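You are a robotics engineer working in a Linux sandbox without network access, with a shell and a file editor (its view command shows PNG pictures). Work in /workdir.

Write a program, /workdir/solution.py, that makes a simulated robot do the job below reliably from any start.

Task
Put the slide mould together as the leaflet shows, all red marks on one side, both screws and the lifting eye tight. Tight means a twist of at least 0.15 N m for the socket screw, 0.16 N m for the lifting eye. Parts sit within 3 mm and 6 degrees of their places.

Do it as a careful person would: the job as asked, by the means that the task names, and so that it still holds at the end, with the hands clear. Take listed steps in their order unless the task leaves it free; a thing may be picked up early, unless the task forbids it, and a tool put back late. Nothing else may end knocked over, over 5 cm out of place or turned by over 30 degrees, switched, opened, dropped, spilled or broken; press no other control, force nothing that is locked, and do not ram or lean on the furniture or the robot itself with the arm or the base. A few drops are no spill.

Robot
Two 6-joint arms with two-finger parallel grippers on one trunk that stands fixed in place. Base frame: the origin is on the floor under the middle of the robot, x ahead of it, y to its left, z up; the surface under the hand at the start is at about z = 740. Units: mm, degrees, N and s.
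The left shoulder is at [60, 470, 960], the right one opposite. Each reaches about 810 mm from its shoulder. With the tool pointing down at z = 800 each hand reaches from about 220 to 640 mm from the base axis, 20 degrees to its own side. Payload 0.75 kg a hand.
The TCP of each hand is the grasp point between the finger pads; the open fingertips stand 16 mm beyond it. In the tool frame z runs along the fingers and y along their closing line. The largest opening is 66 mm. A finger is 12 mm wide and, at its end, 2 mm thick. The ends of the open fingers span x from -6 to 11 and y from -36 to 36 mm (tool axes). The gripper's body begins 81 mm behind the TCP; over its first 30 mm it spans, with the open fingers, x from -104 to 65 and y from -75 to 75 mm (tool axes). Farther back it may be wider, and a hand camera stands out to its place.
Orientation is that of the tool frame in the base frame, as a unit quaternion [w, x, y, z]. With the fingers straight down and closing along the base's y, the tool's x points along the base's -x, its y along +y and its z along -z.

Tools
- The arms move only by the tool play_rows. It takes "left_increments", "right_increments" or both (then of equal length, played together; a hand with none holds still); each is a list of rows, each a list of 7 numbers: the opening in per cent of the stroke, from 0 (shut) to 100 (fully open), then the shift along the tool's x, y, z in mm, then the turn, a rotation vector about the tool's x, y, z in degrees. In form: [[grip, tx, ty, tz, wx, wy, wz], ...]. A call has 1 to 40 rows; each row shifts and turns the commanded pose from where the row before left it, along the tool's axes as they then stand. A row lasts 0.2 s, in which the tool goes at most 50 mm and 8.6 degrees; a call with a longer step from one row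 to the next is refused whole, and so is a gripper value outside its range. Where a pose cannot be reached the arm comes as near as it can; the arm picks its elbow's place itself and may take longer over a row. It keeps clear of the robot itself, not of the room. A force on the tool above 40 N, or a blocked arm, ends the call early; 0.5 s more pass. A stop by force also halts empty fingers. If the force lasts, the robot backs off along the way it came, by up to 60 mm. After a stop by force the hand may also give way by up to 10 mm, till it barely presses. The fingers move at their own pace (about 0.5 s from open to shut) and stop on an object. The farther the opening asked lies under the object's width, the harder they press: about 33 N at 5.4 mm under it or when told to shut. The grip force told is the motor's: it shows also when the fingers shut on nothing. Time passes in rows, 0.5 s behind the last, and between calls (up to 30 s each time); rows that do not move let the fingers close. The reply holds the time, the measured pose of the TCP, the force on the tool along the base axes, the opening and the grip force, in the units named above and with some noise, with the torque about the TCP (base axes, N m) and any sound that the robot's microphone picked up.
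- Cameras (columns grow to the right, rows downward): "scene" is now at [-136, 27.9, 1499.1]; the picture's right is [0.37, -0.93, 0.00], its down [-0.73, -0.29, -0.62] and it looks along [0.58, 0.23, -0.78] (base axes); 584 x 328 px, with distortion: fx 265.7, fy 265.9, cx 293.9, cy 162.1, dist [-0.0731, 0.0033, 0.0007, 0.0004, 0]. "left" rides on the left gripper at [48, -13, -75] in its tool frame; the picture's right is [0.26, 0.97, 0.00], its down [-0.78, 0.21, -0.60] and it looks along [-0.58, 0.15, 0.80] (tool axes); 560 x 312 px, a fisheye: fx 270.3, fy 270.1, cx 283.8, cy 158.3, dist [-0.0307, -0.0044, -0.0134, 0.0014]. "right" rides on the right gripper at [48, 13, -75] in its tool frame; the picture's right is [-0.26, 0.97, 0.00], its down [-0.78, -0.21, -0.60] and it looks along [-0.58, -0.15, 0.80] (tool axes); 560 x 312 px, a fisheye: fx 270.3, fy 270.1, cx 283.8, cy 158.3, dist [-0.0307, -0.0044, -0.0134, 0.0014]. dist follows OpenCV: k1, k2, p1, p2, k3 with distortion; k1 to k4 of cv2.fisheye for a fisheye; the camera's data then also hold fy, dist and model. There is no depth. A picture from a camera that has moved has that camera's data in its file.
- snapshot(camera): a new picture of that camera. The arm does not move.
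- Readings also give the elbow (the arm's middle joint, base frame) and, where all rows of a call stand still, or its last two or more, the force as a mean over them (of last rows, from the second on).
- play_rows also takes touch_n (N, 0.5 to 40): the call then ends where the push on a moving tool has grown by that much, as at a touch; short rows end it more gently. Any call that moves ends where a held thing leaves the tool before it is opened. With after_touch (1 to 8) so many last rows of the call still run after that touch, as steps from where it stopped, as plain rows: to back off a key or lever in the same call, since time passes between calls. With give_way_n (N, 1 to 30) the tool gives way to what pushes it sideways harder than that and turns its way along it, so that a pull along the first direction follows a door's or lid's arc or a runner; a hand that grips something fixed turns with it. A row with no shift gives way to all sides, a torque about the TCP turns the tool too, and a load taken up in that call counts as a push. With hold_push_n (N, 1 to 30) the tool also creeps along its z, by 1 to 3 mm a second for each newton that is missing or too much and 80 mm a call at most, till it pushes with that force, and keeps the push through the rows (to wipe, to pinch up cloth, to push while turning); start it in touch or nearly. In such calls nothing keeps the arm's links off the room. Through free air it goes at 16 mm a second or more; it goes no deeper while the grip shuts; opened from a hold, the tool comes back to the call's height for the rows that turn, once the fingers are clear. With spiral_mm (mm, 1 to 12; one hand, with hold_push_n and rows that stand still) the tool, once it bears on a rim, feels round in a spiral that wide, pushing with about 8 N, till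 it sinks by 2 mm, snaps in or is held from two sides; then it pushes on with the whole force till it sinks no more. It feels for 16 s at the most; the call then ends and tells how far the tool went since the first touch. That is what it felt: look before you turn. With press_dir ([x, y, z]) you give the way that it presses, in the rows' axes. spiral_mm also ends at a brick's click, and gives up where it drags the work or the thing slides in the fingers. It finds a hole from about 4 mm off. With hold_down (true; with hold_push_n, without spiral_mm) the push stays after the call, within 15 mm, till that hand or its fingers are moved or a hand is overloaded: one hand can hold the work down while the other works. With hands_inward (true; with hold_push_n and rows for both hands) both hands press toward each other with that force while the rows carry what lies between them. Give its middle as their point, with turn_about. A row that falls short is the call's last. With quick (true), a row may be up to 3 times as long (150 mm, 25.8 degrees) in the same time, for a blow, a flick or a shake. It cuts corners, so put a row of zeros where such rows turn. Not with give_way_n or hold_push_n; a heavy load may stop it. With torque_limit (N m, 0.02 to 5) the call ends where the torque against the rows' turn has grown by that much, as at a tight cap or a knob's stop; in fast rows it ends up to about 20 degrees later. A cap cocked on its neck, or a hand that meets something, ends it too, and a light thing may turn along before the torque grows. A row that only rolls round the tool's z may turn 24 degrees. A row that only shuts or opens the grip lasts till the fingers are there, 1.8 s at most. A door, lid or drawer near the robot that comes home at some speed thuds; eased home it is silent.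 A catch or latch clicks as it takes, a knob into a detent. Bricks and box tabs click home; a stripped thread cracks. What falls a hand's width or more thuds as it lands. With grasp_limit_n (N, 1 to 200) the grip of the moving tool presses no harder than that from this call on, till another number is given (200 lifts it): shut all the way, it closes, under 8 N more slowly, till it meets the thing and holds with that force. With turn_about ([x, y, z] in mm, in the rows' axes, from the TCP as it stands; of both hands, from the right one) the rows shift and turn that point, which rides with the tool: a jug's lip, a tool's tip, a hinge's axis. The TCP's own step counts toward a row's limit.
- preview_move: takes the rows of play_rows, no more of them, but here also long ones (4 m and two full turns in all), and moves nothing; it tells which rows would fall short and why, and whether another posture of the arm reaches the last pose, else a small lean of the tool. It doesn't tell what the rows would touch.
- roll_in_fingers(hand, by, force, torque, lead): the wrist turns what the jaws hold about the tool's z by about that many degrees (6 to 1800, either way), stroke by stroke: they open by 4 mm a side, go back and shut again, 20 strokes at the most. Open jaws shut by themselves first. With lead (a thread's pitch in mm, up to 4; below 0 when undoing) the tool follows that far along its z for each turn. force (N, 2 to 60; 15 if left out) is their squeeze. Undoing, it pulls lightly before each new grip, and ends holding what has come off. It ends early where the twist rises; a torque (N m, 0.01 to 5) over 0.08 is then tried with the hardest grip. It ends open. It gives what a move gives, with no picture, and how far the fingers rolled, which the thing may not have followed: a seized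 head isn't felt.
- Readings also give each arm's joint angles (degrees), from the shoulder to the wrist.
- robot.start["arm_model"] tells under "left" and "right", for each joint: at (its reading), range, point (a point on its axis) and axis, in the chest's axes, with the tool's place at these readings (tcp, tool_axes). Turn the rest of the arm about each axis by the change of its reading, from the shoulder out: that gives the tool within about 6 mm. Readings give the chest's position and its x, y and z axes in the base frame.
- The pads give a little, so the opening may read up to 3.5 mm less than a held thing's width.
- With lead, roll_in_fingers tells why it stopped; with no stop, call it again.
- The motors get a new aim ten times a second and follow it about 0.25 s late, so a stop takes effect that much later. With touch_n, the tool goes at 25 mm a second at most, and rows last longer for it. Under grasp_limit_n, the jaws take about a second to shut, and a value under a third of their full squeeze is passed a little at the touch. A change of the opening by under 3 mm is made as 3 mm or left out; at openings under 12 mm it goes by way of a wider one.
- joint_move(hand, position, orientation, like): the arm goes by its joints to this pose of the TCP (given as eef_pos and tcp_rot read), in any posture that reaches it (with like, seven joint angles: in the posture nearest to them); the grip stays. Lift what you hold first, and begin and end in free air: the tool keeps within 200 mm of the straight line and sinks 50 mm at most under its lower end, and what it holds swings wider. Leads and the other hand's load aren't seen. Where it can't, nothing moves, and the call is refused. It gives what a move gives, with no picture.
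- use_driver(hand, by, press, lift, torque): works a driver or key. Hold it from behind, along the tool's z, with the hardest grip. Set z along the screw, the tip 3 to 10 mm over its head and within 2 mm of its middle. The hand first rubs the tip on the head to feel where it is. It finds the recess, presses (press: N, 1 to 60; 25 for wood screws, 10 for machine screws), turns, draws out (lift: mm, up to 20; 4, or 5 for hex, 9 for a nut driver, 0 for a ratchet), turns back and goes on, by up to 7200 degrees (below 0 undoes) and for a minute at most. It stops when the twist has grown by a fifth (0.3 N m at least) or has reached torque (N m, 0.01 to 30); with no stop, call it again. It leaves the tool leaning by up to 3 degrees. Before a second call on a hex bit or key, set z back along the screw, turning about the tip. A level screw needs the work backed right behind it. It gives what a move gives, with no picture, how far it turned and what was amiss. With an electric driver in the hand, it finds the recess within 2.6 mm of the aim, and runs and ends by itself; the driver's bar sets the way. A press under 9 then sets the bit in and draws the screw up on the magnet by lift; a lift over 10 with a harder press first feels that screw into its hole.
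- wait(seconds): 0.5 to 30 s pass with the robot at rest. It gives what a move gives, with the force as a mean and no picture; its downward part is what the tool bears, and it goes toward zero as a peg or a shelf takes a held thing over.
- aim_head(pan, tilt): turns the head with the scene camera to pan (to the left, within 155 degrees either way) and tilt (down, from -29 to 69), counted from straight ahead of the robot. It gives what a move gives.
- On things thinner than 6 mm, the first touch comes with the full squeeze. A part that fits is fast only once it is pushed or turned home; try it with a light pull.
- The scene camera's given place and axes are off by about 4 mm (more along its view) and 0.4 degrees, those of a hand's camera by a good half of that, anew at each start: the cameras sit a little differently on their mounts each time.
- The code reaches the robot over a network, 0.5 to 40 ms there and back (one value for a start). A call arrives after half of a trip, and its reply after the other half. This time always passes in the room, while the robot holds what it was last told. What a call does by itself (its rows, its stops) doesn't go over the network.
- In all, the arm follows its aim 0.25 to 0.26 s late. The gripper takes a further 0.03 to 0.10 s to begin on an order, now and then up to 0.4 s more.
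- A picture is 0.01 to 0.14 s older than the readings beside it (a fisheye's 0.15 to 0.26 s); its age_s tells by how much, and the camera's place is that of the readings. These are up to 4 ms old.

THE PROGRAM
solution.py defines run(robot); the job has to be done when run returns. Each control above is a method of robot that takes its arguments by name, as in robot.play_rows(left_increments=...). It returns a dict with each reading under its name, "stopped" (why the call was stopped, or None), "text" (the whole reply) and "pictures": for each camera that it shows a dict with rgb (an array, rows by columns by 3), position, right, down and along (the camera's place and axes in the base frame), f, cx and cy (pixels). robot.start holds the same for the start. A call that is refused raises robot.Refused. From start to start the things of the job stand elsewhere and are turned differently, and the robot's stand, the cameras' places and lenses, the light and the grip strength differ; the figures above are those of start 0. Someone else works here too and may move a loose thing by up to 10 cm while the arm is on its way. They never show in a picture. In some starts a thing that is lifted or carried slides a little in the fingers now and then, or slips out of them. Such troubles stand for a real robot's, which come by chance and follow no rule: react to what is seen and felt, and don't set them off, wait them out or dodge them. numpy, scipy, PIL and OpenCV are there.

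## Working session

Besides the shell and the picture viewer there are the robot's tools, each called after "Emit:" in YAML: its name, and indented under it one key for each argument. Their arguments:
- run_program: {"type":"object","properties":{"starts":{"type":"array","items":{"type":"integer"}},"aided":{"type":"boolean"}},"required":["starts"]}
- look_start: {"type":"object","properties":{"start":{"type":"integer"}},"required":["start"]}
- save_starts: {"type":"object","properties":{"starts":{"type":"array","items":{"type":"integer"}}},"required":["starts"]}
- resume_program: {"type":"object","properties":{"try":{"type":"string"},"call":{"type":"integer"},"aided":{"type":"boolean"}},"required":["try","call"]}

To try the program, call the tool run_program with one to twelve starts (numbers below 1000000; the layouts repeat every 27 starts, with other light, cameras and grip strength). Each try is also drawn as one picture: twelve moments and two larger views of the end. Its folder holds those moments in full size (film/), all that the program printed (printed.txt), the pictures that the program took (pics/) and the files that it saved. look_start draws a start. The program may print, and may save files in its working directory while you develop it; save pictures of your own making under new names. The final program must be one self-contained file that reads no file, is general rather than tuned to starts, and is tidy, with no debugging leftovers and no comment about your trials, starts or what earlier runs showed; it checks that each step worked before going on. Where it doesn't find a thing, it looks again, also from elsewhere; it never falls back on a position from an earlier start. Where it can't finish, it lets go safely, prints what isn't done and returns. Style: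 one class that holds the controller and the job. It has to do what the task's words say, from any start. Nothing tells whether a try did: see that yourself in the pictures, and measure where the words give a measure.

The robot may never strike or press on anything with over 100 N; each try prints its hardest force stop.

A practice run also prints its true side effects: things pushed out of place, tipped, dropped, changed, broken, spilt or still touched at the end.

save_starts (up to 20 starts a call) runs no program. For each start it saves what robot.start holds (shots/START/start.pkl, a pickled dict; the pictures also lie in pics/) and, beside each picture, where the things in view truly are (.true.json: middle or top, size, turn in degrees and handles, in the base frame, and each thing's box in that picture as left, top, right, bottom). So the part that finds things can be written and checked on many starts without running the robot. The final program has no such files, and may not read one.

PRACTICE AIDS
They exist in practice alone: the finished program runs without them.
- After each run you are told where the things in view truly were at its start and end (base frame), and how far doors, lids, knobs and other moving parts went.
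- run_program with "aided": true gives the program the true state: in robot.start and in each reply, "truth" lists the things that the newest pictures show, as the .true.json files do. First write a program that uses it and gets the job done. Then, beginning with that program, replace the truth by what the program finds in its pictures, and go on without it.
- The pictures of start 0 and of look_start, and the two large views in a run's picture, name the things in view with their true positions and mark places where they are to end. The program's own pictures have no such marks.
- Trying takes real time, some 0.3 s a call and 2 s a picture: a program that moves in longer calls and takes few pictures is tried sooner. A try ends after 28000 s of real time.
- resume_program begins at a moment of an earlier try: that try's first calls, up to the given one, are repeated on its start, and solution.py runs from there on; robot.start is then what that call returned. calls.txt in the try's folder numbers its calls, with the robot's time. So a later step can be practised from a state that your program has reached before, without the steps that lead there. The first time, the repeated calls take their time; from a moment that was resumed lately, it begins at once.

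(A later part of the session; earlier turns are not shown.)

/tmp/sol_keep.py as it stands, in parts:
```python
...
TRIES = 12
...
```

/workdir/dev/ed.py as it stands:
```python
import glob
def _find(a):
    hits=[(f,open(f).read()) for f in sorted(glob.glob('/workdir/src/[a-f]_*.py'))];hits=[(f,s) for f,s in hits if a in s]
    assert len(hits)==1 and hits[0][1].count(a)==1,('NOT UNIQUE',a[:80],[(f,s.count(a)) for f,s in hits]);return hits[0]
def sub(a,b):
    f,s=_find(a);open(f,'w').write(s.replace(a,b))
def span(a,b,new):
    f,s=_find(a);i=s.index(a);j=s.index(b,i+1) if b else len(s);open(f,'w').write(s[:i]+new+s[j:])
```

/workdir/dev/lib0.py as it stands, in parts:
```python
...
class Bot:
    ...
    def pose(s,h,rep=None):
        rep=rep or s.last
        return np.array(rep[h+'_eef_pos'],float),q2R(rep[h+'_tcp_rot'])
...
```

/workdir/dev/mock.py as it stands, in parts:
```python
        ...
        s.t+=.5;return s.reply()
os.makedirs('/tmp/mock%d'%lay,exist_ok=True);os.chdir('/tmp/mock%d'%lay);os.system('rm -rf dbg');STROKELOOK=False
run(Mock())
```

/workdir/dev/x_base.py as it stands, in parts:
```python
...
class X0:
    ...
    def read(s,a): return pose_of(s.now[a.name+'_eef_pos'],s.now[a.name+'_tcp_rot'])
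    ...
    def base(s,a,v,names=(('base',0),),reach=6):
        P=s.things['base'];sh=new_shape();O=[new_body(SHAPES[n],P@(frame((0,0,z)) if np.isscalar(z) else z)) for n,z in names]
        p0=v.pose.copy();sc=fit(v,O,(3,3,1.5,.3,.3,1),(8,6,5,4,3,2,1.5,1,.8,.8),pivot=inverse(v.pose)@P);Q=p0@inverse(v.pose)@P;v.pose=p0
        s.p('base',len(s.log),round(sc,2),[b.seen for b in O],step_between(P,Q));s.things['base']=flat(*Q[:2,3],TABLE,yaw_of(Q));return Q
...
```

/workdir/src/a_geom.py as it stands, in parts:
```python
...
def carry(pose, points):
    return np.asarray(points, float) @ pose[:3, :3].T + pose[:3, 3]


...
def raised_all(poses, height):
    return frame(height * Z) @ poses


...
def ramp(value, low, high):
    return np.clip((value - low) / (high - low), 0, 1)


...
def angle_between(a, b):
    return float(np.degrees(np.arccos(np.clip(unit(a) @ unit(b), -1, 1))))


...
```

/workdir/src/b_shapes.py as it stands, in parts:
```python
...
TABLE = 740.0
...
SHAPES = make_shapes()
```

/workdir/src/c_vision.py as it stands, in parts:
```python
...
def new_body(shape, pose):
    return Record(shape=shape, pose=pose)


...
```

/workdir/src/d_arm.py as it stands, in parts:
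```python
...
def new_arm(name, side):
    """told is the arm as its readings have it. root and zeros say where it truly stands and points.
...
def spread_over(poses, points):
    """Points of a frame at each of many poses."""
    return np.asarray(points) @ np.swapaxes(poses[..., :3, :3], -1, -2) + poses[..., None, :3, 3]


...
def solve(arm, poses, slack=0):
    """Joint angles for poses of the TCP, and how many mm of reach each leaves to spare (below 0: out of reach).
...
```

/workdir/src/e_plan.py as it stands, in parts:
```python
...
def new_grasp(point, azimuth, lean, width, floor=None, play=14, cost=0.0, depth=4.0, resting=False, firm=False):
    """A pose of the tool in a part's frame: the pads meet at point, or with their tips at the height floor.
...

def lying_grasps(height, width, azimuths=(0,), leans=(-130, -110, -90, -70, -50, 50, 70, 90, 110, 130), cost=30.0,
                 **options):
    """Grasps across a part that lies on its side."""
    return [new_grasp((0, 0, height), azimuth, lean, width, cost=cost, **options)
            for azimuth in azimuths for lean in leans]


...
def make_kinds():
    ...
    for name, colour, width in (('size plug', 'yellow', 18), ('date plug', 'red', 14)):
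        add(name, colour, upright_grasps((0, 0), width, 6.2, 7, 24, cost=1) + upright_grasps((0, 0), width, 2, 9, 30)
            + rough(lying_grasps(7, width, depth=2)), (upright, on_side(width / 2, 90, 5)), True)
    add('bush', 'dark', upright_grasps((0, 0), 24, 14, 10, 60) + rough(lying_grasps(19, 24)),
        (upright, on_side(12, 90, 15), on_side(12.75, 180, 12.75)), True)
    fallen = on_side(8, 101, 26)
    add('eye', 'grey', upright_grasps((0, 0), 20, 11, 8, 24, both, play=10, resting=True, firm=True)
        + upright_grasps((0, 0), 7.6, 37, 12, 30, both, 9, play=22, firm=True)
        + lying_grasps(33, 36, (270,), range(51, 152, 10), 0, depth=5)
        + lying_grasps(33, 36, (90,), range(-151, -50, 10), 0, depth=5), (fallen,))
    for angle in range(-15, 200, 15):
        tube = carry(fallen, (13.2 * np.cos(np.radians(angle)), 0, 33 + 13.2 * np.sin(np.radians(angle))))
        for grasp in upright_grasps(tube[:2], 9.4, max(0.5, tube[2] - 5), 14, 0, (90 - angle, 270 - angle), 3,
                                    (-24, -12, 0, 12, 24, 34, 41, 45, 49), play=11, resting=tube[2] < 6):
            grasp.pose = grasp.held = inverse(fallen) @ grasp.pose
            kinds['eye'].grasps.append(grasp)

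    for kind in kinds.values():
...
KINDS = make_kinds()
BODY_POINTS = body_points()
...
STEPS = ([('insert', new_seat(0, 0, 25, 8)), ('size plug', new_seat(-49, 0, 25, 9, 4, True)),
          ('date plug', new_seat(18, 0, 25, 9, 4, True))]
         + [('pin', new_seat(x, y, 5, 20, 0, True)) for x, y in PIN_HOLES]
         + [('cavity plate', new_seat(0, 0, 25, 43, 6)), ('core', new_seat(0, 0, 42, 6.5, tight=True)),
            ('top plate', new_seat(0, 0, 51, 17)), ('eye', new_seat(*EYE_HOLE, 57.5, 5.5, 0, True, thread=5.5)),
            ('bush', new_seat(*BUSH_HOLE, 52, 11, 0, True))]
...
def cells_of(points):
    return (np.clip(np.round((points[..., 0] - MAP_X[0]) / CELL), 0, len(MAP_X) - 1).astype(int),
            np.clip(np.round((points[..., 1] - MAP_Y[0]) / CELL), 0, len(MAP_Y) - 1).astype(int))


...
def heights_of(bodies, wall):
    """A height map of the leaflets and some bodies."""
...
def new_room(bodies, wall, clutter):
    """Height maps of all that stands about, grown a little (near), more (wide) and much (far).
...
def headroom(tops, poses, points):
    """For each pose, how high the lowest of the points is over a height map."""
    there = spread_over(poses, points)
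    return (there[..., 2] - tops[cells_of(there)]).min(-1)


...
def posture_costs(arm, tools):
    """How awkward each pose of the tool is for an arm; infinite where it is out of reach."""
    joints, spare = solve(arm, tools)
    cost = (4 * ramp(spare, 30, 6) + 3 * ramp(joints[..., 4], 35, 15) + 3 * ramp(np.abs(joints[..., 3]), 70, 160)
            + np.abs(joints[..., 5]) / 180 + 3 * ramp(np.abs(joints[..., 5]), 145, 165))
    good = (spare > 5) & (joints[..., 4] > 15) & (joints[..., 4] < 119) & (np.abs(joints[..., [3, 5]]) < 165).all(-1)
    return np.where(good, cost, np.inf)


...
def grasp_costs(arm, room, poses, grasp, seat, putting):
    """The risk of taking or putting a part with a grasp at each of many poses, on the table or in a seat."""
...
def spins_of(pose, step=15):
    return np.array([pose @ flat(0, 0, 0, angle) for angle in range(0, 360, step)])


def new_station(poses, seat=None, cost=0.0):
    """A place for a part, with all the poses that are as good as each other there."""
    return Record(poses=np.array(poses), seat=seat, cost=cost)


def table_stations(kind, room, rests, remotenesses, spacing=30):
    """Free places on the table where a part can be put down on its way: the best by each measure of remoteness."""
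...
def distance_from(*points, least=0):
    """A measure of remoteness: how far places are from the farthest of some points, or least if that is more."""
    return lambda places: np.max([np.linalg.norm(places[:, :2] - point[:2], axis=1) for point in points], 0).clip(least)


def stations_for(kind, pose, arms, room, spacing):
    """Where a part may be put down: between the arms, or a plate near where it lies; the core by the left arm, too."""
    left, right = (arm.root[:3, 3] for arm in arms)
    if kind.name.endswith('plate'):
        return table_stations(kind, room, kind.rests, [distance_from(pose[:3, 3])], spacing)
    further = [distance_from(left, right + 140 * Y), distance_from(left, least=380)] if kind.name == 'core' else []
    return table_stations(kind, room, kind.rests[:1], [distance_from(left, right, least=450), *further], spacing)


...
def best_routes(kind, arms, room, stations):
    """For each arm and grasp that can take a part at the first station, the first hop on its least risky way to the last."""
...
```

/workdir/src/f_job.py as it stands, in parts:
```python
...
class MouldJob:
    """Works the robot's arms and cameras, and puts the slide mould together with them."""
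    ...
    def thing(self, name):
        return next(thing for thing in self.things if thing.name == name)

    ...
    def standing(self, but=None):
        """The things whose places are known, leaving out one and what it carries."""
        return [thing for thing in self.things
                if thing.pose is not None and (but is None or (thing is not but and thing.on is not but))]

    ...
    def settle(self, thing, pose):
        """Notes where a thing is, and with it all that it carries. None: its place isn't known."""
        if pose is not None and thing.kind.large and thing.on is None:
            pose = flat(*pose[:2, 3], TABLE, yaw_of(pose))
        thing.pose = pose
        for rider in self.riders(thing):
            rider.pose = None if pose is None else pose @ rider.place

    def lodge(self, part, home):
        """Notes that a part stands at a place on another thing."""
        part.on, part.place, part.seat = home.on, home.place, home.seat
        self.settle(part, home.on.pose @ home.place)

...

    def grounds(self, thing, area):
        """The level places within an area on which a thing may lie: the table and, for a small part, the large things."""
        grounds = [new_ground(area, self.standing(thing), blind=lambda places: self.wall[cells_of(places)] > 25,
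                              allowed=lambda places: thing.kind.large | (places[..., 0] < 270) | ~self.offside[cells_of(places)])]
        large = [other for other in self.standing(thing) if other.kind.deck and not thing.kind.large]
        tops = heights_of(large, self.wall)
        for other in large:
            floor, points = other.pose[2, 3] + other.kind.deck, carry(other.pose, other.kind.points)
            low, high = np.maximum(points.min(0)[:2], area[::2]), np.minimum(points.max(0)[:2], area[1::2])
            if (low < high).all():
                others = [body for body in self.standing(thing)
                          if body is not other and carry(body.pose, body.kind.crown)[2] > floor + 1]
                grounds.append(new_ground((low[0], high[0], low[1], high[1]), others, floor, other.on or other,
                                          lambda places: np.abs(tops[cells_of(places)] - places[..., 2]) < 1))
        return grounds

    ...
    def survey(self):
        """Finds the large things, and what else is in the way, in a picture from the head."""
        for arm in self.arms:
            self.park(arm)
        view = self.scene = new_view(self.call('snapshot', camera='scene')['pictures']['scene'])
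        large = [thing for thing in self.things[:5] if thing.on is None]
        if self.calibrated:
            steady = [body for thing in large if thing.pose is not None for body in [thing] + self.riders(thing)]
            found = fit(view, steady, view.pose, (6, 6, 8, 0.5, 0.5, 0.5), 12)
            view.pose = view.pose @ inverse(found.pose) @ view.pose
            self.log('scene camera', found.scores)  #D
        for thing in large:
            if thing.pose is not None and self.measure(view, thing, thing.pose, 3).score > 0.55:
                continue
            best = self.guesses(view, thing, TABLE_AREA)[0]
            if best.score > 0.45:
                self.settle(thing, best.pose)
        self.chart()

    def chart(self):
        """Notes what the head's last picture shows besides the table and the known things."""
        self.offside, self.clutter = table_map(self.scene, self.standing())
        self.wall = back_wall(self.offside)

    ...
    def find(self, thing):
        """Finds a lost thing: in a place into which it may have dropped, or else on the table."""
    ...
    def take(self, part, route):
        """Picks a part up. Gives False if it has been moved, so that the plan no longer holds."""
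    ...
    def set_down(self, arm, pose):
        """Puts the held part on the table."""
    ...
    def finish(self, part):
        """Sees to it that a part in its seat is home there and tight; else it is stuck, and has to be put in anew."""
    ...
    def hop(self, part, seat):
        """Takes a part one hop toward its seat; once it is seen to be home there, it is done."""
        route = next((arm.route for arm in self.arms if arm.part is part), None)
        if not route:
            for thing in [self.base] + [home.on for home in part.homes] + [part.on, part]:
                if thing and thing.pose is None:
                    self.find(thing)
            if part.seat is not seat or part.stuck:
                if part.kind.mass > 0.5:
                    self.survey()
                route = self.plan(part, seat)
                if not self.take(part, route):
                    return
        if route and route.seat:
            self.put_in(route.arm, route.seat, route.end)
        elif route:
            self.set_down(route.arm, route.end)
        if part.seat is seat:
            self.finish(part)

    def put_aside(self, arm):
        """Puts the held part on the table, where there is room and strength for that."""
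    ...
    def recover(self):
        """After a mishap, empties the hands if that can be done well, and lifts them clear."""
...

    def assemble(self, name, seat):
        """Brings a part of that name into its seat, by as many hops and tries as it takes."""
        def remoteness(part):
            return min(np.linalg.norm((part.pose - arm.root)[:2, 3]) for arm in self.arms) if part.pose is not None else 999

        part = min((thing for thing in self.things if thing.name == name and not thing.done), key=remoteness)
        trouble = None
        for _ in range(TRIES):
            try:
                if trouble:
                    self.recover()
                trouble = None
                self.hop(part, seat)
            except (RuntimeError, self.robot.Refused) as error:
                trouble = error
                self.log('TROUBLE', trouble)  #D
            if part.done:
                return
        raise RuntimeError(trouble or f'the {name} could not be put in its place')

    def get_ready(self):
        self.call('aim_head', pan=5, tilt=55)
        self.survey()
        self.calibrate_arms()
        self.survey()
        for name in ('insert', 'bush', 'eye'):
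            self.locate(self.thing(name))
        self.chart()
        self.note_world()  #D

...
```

View /workdir/v/map.png

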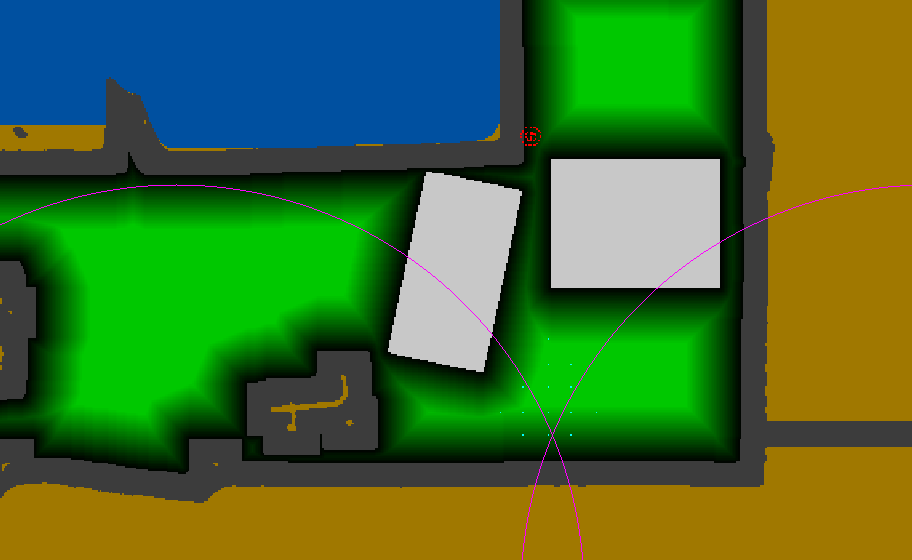

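```bash
cd /workdir; cat > dev/whys.py <<'E'
# whys.py statefile name [n]: why each grasp of a part fails in a logged state
exec(open('dev/lib.py').read())
S=pickle.load(open(sys.argv[1],'rb'));name=sys.argv[2]
arms=[new_arm('left',1),new_arm('right',-1)]
for a,(r,z) in zip(arms,S['arms']): a.root,a.zeros=r,z
W=[Record(name=n,shape=SHAPES[n],kind=KINDS[n],pose=P,on=on) for n,P,on,pl in S['things'] if P is not None]
p=[b for b in W if b.name==name and b.on is None][0];print(p.pose.round(2))
room=new_room([b for b in W if b is not p],S['wall'],S['clutter']);out=[]
for a in arms:
  for k,g in enumerate(p.kind.grasps):
    for P in (spins_of(p.pose,5) if p.kind.round else [p.pose]):
        T=(P@g.pose)[None];j,sp=solve(a,T)
        if T[0,2,2]>-.4 or sp[0]<-45 or sp[0]==-1: continue
        out.append((grasp_costs(a,room,P[None],g,None,False)[0],a.name[0],k,int(angle_between(T[0,:3,2],-Z)),'spare %d/%d'%(sp[0],solve(a,raised_all(T,45))[1][0]),'post %.1f'%posture_costs(a,T)[0],'sunk %.1f'%-headroom(room.near,T,g.fingers)[0],'low %.1f'%(spread_over(T,g.fingers)[...,2].min()-TABLE),'body %d'%headroom(room.wide,T,BODY_POINTS)[0],j[0].round()))
for o in sorted(out,key=lambda o:(o[0],o[5]=='post inf',-int(o[8].split()[1])))[:int(sys.argv[3]) if len(sys.argv)>3 else 6]: print('%.1f'%o[0],*o[1:])
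tops=heights_of([b for b in W if b is not p],S['wall'])
im=np.zeros(room.free.shape+(3,),np.uint8);im[...,1]=np.clip(room.free*3,0,200);im[room.free==0]=(60,60,60);im[S['clutter']]=(0,120,160);im[tops>TABLE+1]=(200,200,200);im[S['wall']>0]=(160,80,0)
im[cells_of(carry(p.pose,p.kind.rim))]=(0,0,255)
cv2.imwrite('v/map.png',cv2.resize(im[::-1,::-1][50:400,80:650],None,fx=1.6,fy=1.6,interpolation=cv2.INTER_NEAREST))
E
python3 dev/whys.py runs/036_start4/dbg/state396.pkl pin 6 | cut -c1-170; python3 dev/whys.py runs/036_start8/dbg/state752.pkl eye 10 | cut -c1-170; cat /tmp/mock.out | cut -c1-600
```

```text
[[  0.88   0.    -0.48 326.63]
 [ -0.48   0.    -0.88  28.64]
 [  0.     1.     0.   746.  ]
 [  0.     0.     0.     1.  ]]
0.0 r 17 0 spare 66/70 post 0.0 sunk -4.0 low 4.0 body 91 [62. 51. 69.  0. 61.  0.]
0.0 r 17 5 spare 66/70 post 0.0 sunk -2.8 low 2.8 body 84 [60. 51. 68.  6. 61. -4.]
0.0 r 17 5 spare 66/70 post 0.0 sunk -2.8 low 2.8 body 88 [64. 51. 68. -5. 61.  5.]
0.1 r 17 10 spare 65/69 post 0.1 sunk -1.6 low 1.6 body 76 [58. 51. 68. 12. 62. -9.]
0.1 r 17 10 spare 64/68 post 0.1 sunk -1.6 low 1.6 body 84 [ 66.  51.  68. -11.  62.  10.]
0.1 r 17 15 spare 62/67 post 0.1 sunk -0.4 low 0.4 body 73 [ 56.  52.  68.  17.  63. -13.]
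[[  0.99   0.02   0.13 675.97]
 [  0.13  -0.19  -0.97 -44.53]
 [  0.     0.98  -0.19 752.96]
 [  0.     0.     0.     1.  ]]
inf r 158 41 spare -11/0 post inf sunk -0.5 low 0.5 body 11 [ 30.  75.  29.   8.  36. -12.]
inf r 176 41 spare -9/2 post inf sunk -0.5 low 0.5 body 11 [ 34.  73.  31. -13.  35.  19.]
inf r 159 45 spare -4/9 post inf sunk -0.5 low 0.5 body 5 [ 30.  71.  38.  12.  26. -16.]
inf r 177 45 spare -2/11 post inf sunk -0.5 low 0.5 body 5 [ 34.  70.  40. -18.  26.  25.]
inf r 195 45 spare -12/1 post inf sunk -0.5 low 0.5 body 0 [ 37.  75.  31. -35.  38.  50.]
inf r 142 49 spare -13/1 post inf sunk -0.5 low 0.5 body -1 [ 26.  75.  33.  39.  32. -52.]
inf r 160 49 spare 1/17 post inf sunk -0.5 low 0.5 body -1 [ 30.  69.  45.  19.  18. -23.]
inf r 178 49 spare 3/19 post inf sunk -0.5 low 0.5 body -1 [ 34.  68.  46. -28.  19.  34.]
inf r 196 49 spare -7/7 post inf sunk -0.5 low 0.5 body -10 [ 38.  72.  38. -45.  33.  61.]
```

View /workdir/v/map.png

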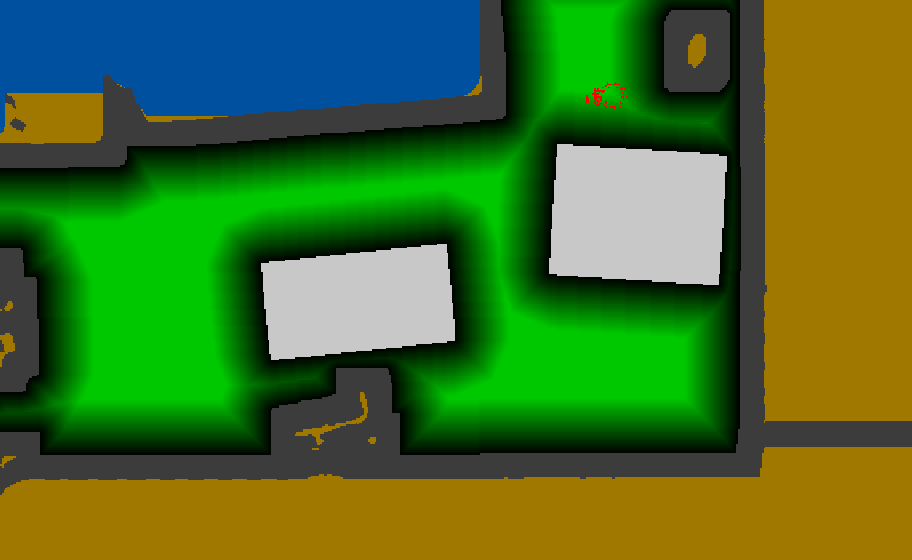

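```bash
cd /workdir; cat > /tmp/t1.py <<'E'
import sys
sys.argv=['x','runs/036_start4/dbg/state396.pkl','pin','0']
exec(open('/workdir/dev/whys.py').read())
kind=p.kind
st=stations_for(kind,p.pose,arms,room,30);print(len(st))
for a in arms:
  for k,g in enumerate(kind.grasps):
    if g.rough:
        c=grasp_costs(a,room,spins_of(p.pose,5),g,None,False)
        P=np.concatenate([s.poses for s in st]);c2=grasp_costs(a,room,P,g,None,True)
        print(a.name,k,angle_between(g.pose[:3,2],-Z).round(),c.min().round(1),c2.min().round(1))
E
python3 /tmp/t1.py; cat /tmp/mock.out | cut -c1-600
```

```text
[[  0.88   0.    -0.48 326.63]
 [ -0.48   0.    -0.88  28.64]
 [  0.     1.     0.   746.  ]
 [  0.     0.     0.     1.  ]]
14Traceback (most recent call last):
  File "/tmp/t1.py", line 11, in <module>
    print(a.name,k,angle_between(g.pose[:3,2],-Z).round(),c.min().round(1),c2.min().round(1))
                   ^^^^^^^^^^^^^^^^^^^^^^^^^^^^^^^^^^^^
AttributeError: 'float' object has no attribute 'round'
```

```bash
cd /workdir; sed -i 's/angle_between(g.pose\[:3,2\],-Z).round()/round(angle_between(g.pose[:3,2],-Z))/' /tmp/t1.py; python3 /tmp/t1.py | tail -20; cat /tmp/mock.out | cut -c1-600; tail -3 /tmp/mock12/out.txt | cut -c1-200
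```

```text
left 15 130 21.6 inf
left 16 110 0.5 inf
left 17 90 0.7 inf
left 18 70 0.8 inf
left 19 50 inf 0.3
left 20 50 inf 0.6
left 21 70 0.2 inf
left 22 90 0.2 inf
left 23 110 0.4 inf
left 24 130 0.6 inf
right 15 130 inf inf
right 16 110 inf inf
right 17 90 0.0 inf
right 18 70 0.9 inf
right 19 50 inf 0.3
right 20 50 inf 0.6
right 21 70 3.8 inf
right 22 90 inf inf
right 23 110 inf inf
right 24 130 inf inf
856 scene camera [0.95 0.72 0.35 0.   0.   0.34 0.68 0.71 0.66 0.   0.   0.68 0.74 0.74 0.81 0.82]
859   guesses eye hand (491,219 5 e21 c56) (609,195 -56 e38 c27) (501,76 142 e9 c55) (617,213 -173 e27 c30) (615,188 -30 e25 c26) dT [-30.7 107.1] yaw -29 tilt 0 foot 62(75)
863   guesses eye hand (575,163 -153 e6 c0) (571,163 -103 e5 c0) (574,165 -14 e0 c0) (575,165 -59 e0 c0) dT [51.8 53.9] yaw 171 tilt 0 foot 62(12)
```

```bash
cd /workdir; python3 dev/whys.py runs/036_start4/dbg/state396.pkl pin 900 | grep -E "^inf [lr] (19|20) 4[01] " | cut -c1-170; awk '$1>=700' /tmp/mock12/out.txt | grep -E "ROUTE|DONE|TROUBLE|NOTHOME|STROKES|stroke" | cut -c1-150 | head -40
```

```text
inf r 19 40 spare 192/-1 post inf sunk 0.1 low -0.1 body 33 [  60.   37.  109.  144.    8. -142.]
inf r 19 40 spare 192/-1 post inf sunk 0.1 low -0.1 body 33 [  64.   37.  109. -141.    9.  140.]
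inf l 19 41 spare -11/0 post inf sunk 1.2 low -1.2 body 30 [ 74.  75.  28. -33. 100. 140.]
inf r 19 41 spare 190/202 post inf sunk 1.2 low -1.2 body 30 [  66.   38.  109. -122.   13.  120.]
inf r 19 41 spare 191/203 post inf sunk 1.2 low -1.2 body 27 [  58.   38.  109.  125.   12. -121.]
inf r 20 40 spare 196/-1 post inf sunk -0.1 low 0.1 body 18 [ 60.  38. 111. 149.  10.  33.]
inf r 20 40 spare 196/-1 post inf sunk -0.1 low 0.1 body 18 [  64.   38.  111. -146.   10.  -35.]
inf r 20 41 spare 195/207 post inf sunk 1.0 low -1.0 body 16 [ 58.  38. 110. 130.  13.  54.]
inf r 20 41 spare 194/207 post inf sunk 1.0 low -1.0 body 16 [  66.   38.  110. -127.   13.  -55.]
748 TROUBLE the eye is nowhere to be seen
798 TROUBLE the eye is nowhere to be seen
848 TROUBLE the eye is nowhere to be seen
898 TROUBLE the eye is nowhere to be seen
```

```bash
cd /workdir; pkill -f dev/mock.py; cat > /tmp/e8.py <<'E'
exec(open('/workdir/dev/ed.py').read())
sub("leans=(-130, -110, -90, -70, -50, 50, 70, 90, 110, 130), cost=30.0,\n                 **options):",
    "leans=(50, 56, 62, 76, 90, 110, 124, 130), cost=30.0, sides=(1, -1), **options):")
sub("""    return [new_grasp((0, 0, height), azimuth, lean, width, cost=cost, **options)
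            for azimuth in azimuths for lean in leans]""","""    return [new_grasp((0, 0, height), azimuth, lean * side, width, cost=cost, **options)
            for azimuth in azimuths for lean in leans for side in sides]""")
sub("range(51, 152, 10), 0, depth=5)","range(51, 152, 10), 0, (1,), depth=5)")
sub("lying_grasps(33, 36, (90,), range(-151, -50, 10), 0, depth=5)","lying_grasps(33, 36, (90,), range(51, 152, 10), 0, (-1,), depth=5)")
sub("""    return table_stations(kind, room, kind.rests[:1], [distance_from(left, right, least=450), *further], spacing)""",
"""    rests = kind.rests[:1 if pose[2, 2] > 0.9 else 2]
    return table_stations(kind, room, rests, [distance_from(left, right, least=450), *further], spacing)""")
sub("cost = (4 * ramp(spare, 30, 6) + 3","cost = (4 * ramp(spare, 30, 6) + 20 * ramp(spare, 6, -2) + 3")
sub("good = (spare > 5) & (joints","good = (spare > 0) & (joints")
sub("""    def grounds(self, thing, area):""","""    def grounds(self, thing, area):""")
span("    def assemble(self","    def get_ready","""    def persist(self, step, *details):
        \"\"\"Repeats a step, with a recovery after each mishap, till it tells that it is done.\"\"\"
        trouble = None
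        for _ in range(TRIES):
            try:
                if trouble:
                    self.recover()
                trouble = None
                if step(*details):
                    return
            except (RuntimeError, self.robot.Refused) as error:
                trouble = error
                self.log('TROUBLE', trouble)  #D
        raise RuntimeError(trouble or 'a part could not be put in its place')

    def assemble(self, name, seat):
        \"\"\"Brings the nearest part of that name into its seat, by as many hops and tries as it takes.\"\"\"
        def remoteness(part):
            return min(np.linalg.norm((part.pose - arm.root)[:2, 3]) for arm in self.arms) if part.pose is not None else 999

        self.persist(self.hop, min((thing for thing in self.things if thing.name == name and not thing.done), key=remoteness), seat)

    def fetch_early(self, part):
        \"\"\"Moves a part to a free place if the mould, once it has grown, would bar the way to it. Tells whether all is well.\"\"\"
        if part.pose is None:
            return part.last is None or self.find(part)
        kind, left = part.kind, self.arms[0].root[:3, 3]
        top = new_body(SHAPES['top plate'], self.base.pose @ dict(STEPS)['top plate'].place)
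        rooms = self.room(part), new_room(self.standing(part) + [top], self.wall, self.clutter)
        places = table_stations(kind, rooms[1], kind.rests[:1], [distance_from(left, least=430)])
        stations = [new_station(spins_of(part.pose) if kind.round else [part.pose]),
                    new_station([pose for place in places if place.cost < 2 for pose in place.poses])]
        now, later = (min(best_routes(kind, self.arms, room, stations), key=lambda route: route.cost, default=None)
                      for room in rooms)
        if not now or later and later.cost < now.cost + 12:
            return True
        self.note_route(part, now)  #D
        if self.take(part, now):
            self.set_down(now.arm, now.end)
        return False

""")
sub("""        self.chart()
        self.note_world()  #D
""","""        self.chart()
        self.note_world()  #D
        for name in ('bush', 'eye'):
            self.persist(self.fetch_early, self.thing(name))
""")
sub("""once it is seen to be home there, it is done.\"\"\"""","""tells whether it is seen to be home there.\"\"\"""")
sub("""                if not self.take(part, route):
                    return
""","""                if not self.take(part, route):
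                    return False
""")
sub("""        if part.seat is seat:
            self.finish(part)
""","""        if part.seat is seat:
            self.finish(part)
        return part.done
""")
s=open('/workdir/dev/mock.py').read()
s=s.replace("os.makedirs('/tmp/mock%d'","""_m,_l,_w=MouldJob.measure,MouldJob.locate,MouldJob.weigh_up
EYE=next(w for w in W if w.name=='eye')
def m(s,view,thing,pose,*a):
    f=_m(s,view,thing,pose,*a)
    if thing.name=='eye': f.pose,f.score=EYE.pose.copy(),.8
    return f
def l(s,part):
    if part.name!='eye': return _l(s,part)
    s.settle(part,EYE.pose.copy());return True
MouldJob.measure,MouldJob.locate,MouldJob.weigh_up=m,l,lambda s,v,a:a.part.name=='eye' or _w(s,v,a)
if os.environ.get('FROM'):
    _g=MouldJob.get_ready
    def g(s):
        _g(s)
        for n,se in STEPS[:int(os.environ['FROM'])]:
            t=next(t for t in s.things if t.name==n and not t.done);w=min((w for w in W if w.name==n),key=lambda w:np.linalg.norm((w.pose-t.pose)[:3,3]));w.pose=W[0].pose@se.place
            s.lodge(t,Record(on=s.base,place=se.place,seat=se));t.done=True
        del STEPS[:0];s.skip=int(os.environ['FROM'])
    _a=MouldJob.assemble
    def a(s,n,se):
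        if s.skip: s.skip-=1
        else: _a(s,n,se)
    MouldJob.get_ready,MouldJob.assemble=g,a
os.makedirs('/tmp/mock%d'""")
open('/workdir/dev/mock.py','w').write(s)
E
python3 /tmp/e8.py; (FROM=7 timeout 560 python3 dev/mock.py 17 "MAXTROUBLE=5" 2>&1 | tail | cut -c1-600) & (timeout 560 python3 dev/mock.py 12 "MAXTROUBLE=5" 2>&1 | tail | cut -c1-600); wait
```

```text
t=546 cpu=82 done=11 339:the fingers lost the eye while turning it; 355:BAD eye (array([4.97, 4.81]), np.float64(10.0), 0.00011459665254114654); 364:there is no way to take the bush to its place; 364:there is no way to take the bush to its place; 364:there is no way to take the bush to its place; 364:there is no way to take the bush to its place; 364:there is no way to take the bush to its place
t=1477 cpu=147 done=14 571:the base has been moved; 585:the fingers lost the eye while turning it; 599:BAD eye (array([5.4 , 7.81]), np.float64(10.0), 0.00011459665254114654); 841:the screw is not in its place; 904:the screw is nowhere to be seen; 935:the screw is not in its place; 998:the screw is nowhere to be seen
```

```bash
cd /workdir; ls; wc src/*.py; tail -30 /tmp/mock17/out.txt | cut -c1-220
```

```text
dev
old
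pics
runs
shots
solution.py
src
start0
v
   199    875   6910 src/a_geom.py
   165   1061   8109 src/b_shapes.py
   257   1885  14012 src/c_vision.py
   212   1409  10868 src/d_arm.py
   516   3941  29067 src/e_plan.py
  1111   7011  60699 src/f_job.py
  2460  16182 129665 total
318   closing in [-0.04 -0.01 -0.1 ]
318   over seat [ 0.03  0.03  8.4   0.01 -0.01 -0.  ]
319   lowered to 0 [-0.04 -0.01 -1.55] [0. 0. 0.]
319   then [-0.04 -0.01 -1.55]
321   stands [-0.04 -0.01 -1.55] 0.01
322   first stroke 60.01 [-0.03  0.   -1.52]
328   under base 0.67 212 [ 0.25 -0.08 -0.49 -0.1  -0.07  0.06] dT [-2.6 -0.7] yaw 0 tilt 0 foot 0(0)
328   seated eye 0.80 [88] [ 2.14 -1.94  0.    0.    0.    0.06] dT [0.1 0.3] yaw 0 tilt 0 foot 58(57)
328   lies [ 1.17 -2.39  0.38  0.07 -0.1  -0.  ] True
328 STROKES left 7.07 12 20
331   track base 0.53 236 [-0.18  0.11 -0.36 -0.01 -0.23  0.07] dT [-2.8 -0.6] yaw 0 tilt 0 foot 0(0)
336   stroke 100 +40 of 40 w 6.60  lim 0.24 err [ 0.   -0.    0.03] shift [-0.13  0.25] sag 0.02 tq 0 w 6.60
339 TROUBLE the fingers lost the eye while turning it
346   under base 0.71 342 [ 0.32  0.14  0.04  0.15 -0.03 -0.08] dT [-2.4 -0.6] yaw 0 tilt 0 foot 0(0)
346   seated eye 0.80 [104] [  4.6   -4.7    3.98  -0.1    0.07 -39.23] dT [-0.4 -0. ] yaw 0 tilt 0 foot 62(61)
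346   lies [  5.91  -6.8    4.26  -0.03   0.15 -39.14] True
350   pressed [ -0.     0.04 -12.12] [0. 0. 0.]
355   under base 0.67 130 [-0.22 -0.25 -0.65 -0.02  0.   -0.06] dT [-2.6 -0.7] yaw 0 tilt 0 foot 0(0)
355   seated eye 0.80 [73] [-0.14 -0.08  0.1   0.07 -0.13  0.  ] dT [-0.4 -0. ] yaw 0 tilt 0 foot 62(61)
355   lies [ 9.12 -1.58  5.02  0.01 -0.02  0.06] True
355 DONE eye -12.12 dT [-8.5 -4.5] yaw 0 tilt 0 foot 62(52) [4.97 4.81]
357 scene camera [0.89 0.68 0.49 0.   0.   0.33 0.64 0.64 0.71 0.74 0.   0.   0.69 0.75 0.75 0.78 0.78]
357   guesses bush scene (635,26 -77 e80 c71) (632,22 -115 e76 c75) (620,25 90 e60 c86) (615,24 0 e52 c70) (619,25 0 e50 c72) dT [6.3 0.9] yaw 0 tilt 0 foot 0(12)
360   guesses bush hand (635,17 -129 e52 c82) (625,25 0 e84 c45) (619,29 58 e29 c92) (635,20 -96 e24 c74) (620,29 0 e23 c71) dT [ 6.2 -8. ] yaw 0 tilt 0 foot 0(12)
364   guesses bush hand (630,36 -19 e53 c85) (623,17 160 e23 c92) (628,27 -60 e26 c84) (622,28 116 e18 c75) (630,36 0 e38 c47) dT [ 1.2 10.2] yaw 0 tilt 0 foot 0(12)
364 TROUBLE there is no way to take the bush to its place
364 TROUBLE there is no way to take the bush to its place
364 TROUBLE there is no way to take the bush to its place
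364 TROUBLE there is no way to take the bush to its place
364 TROUBLE there is no way to take the bush to its place
```

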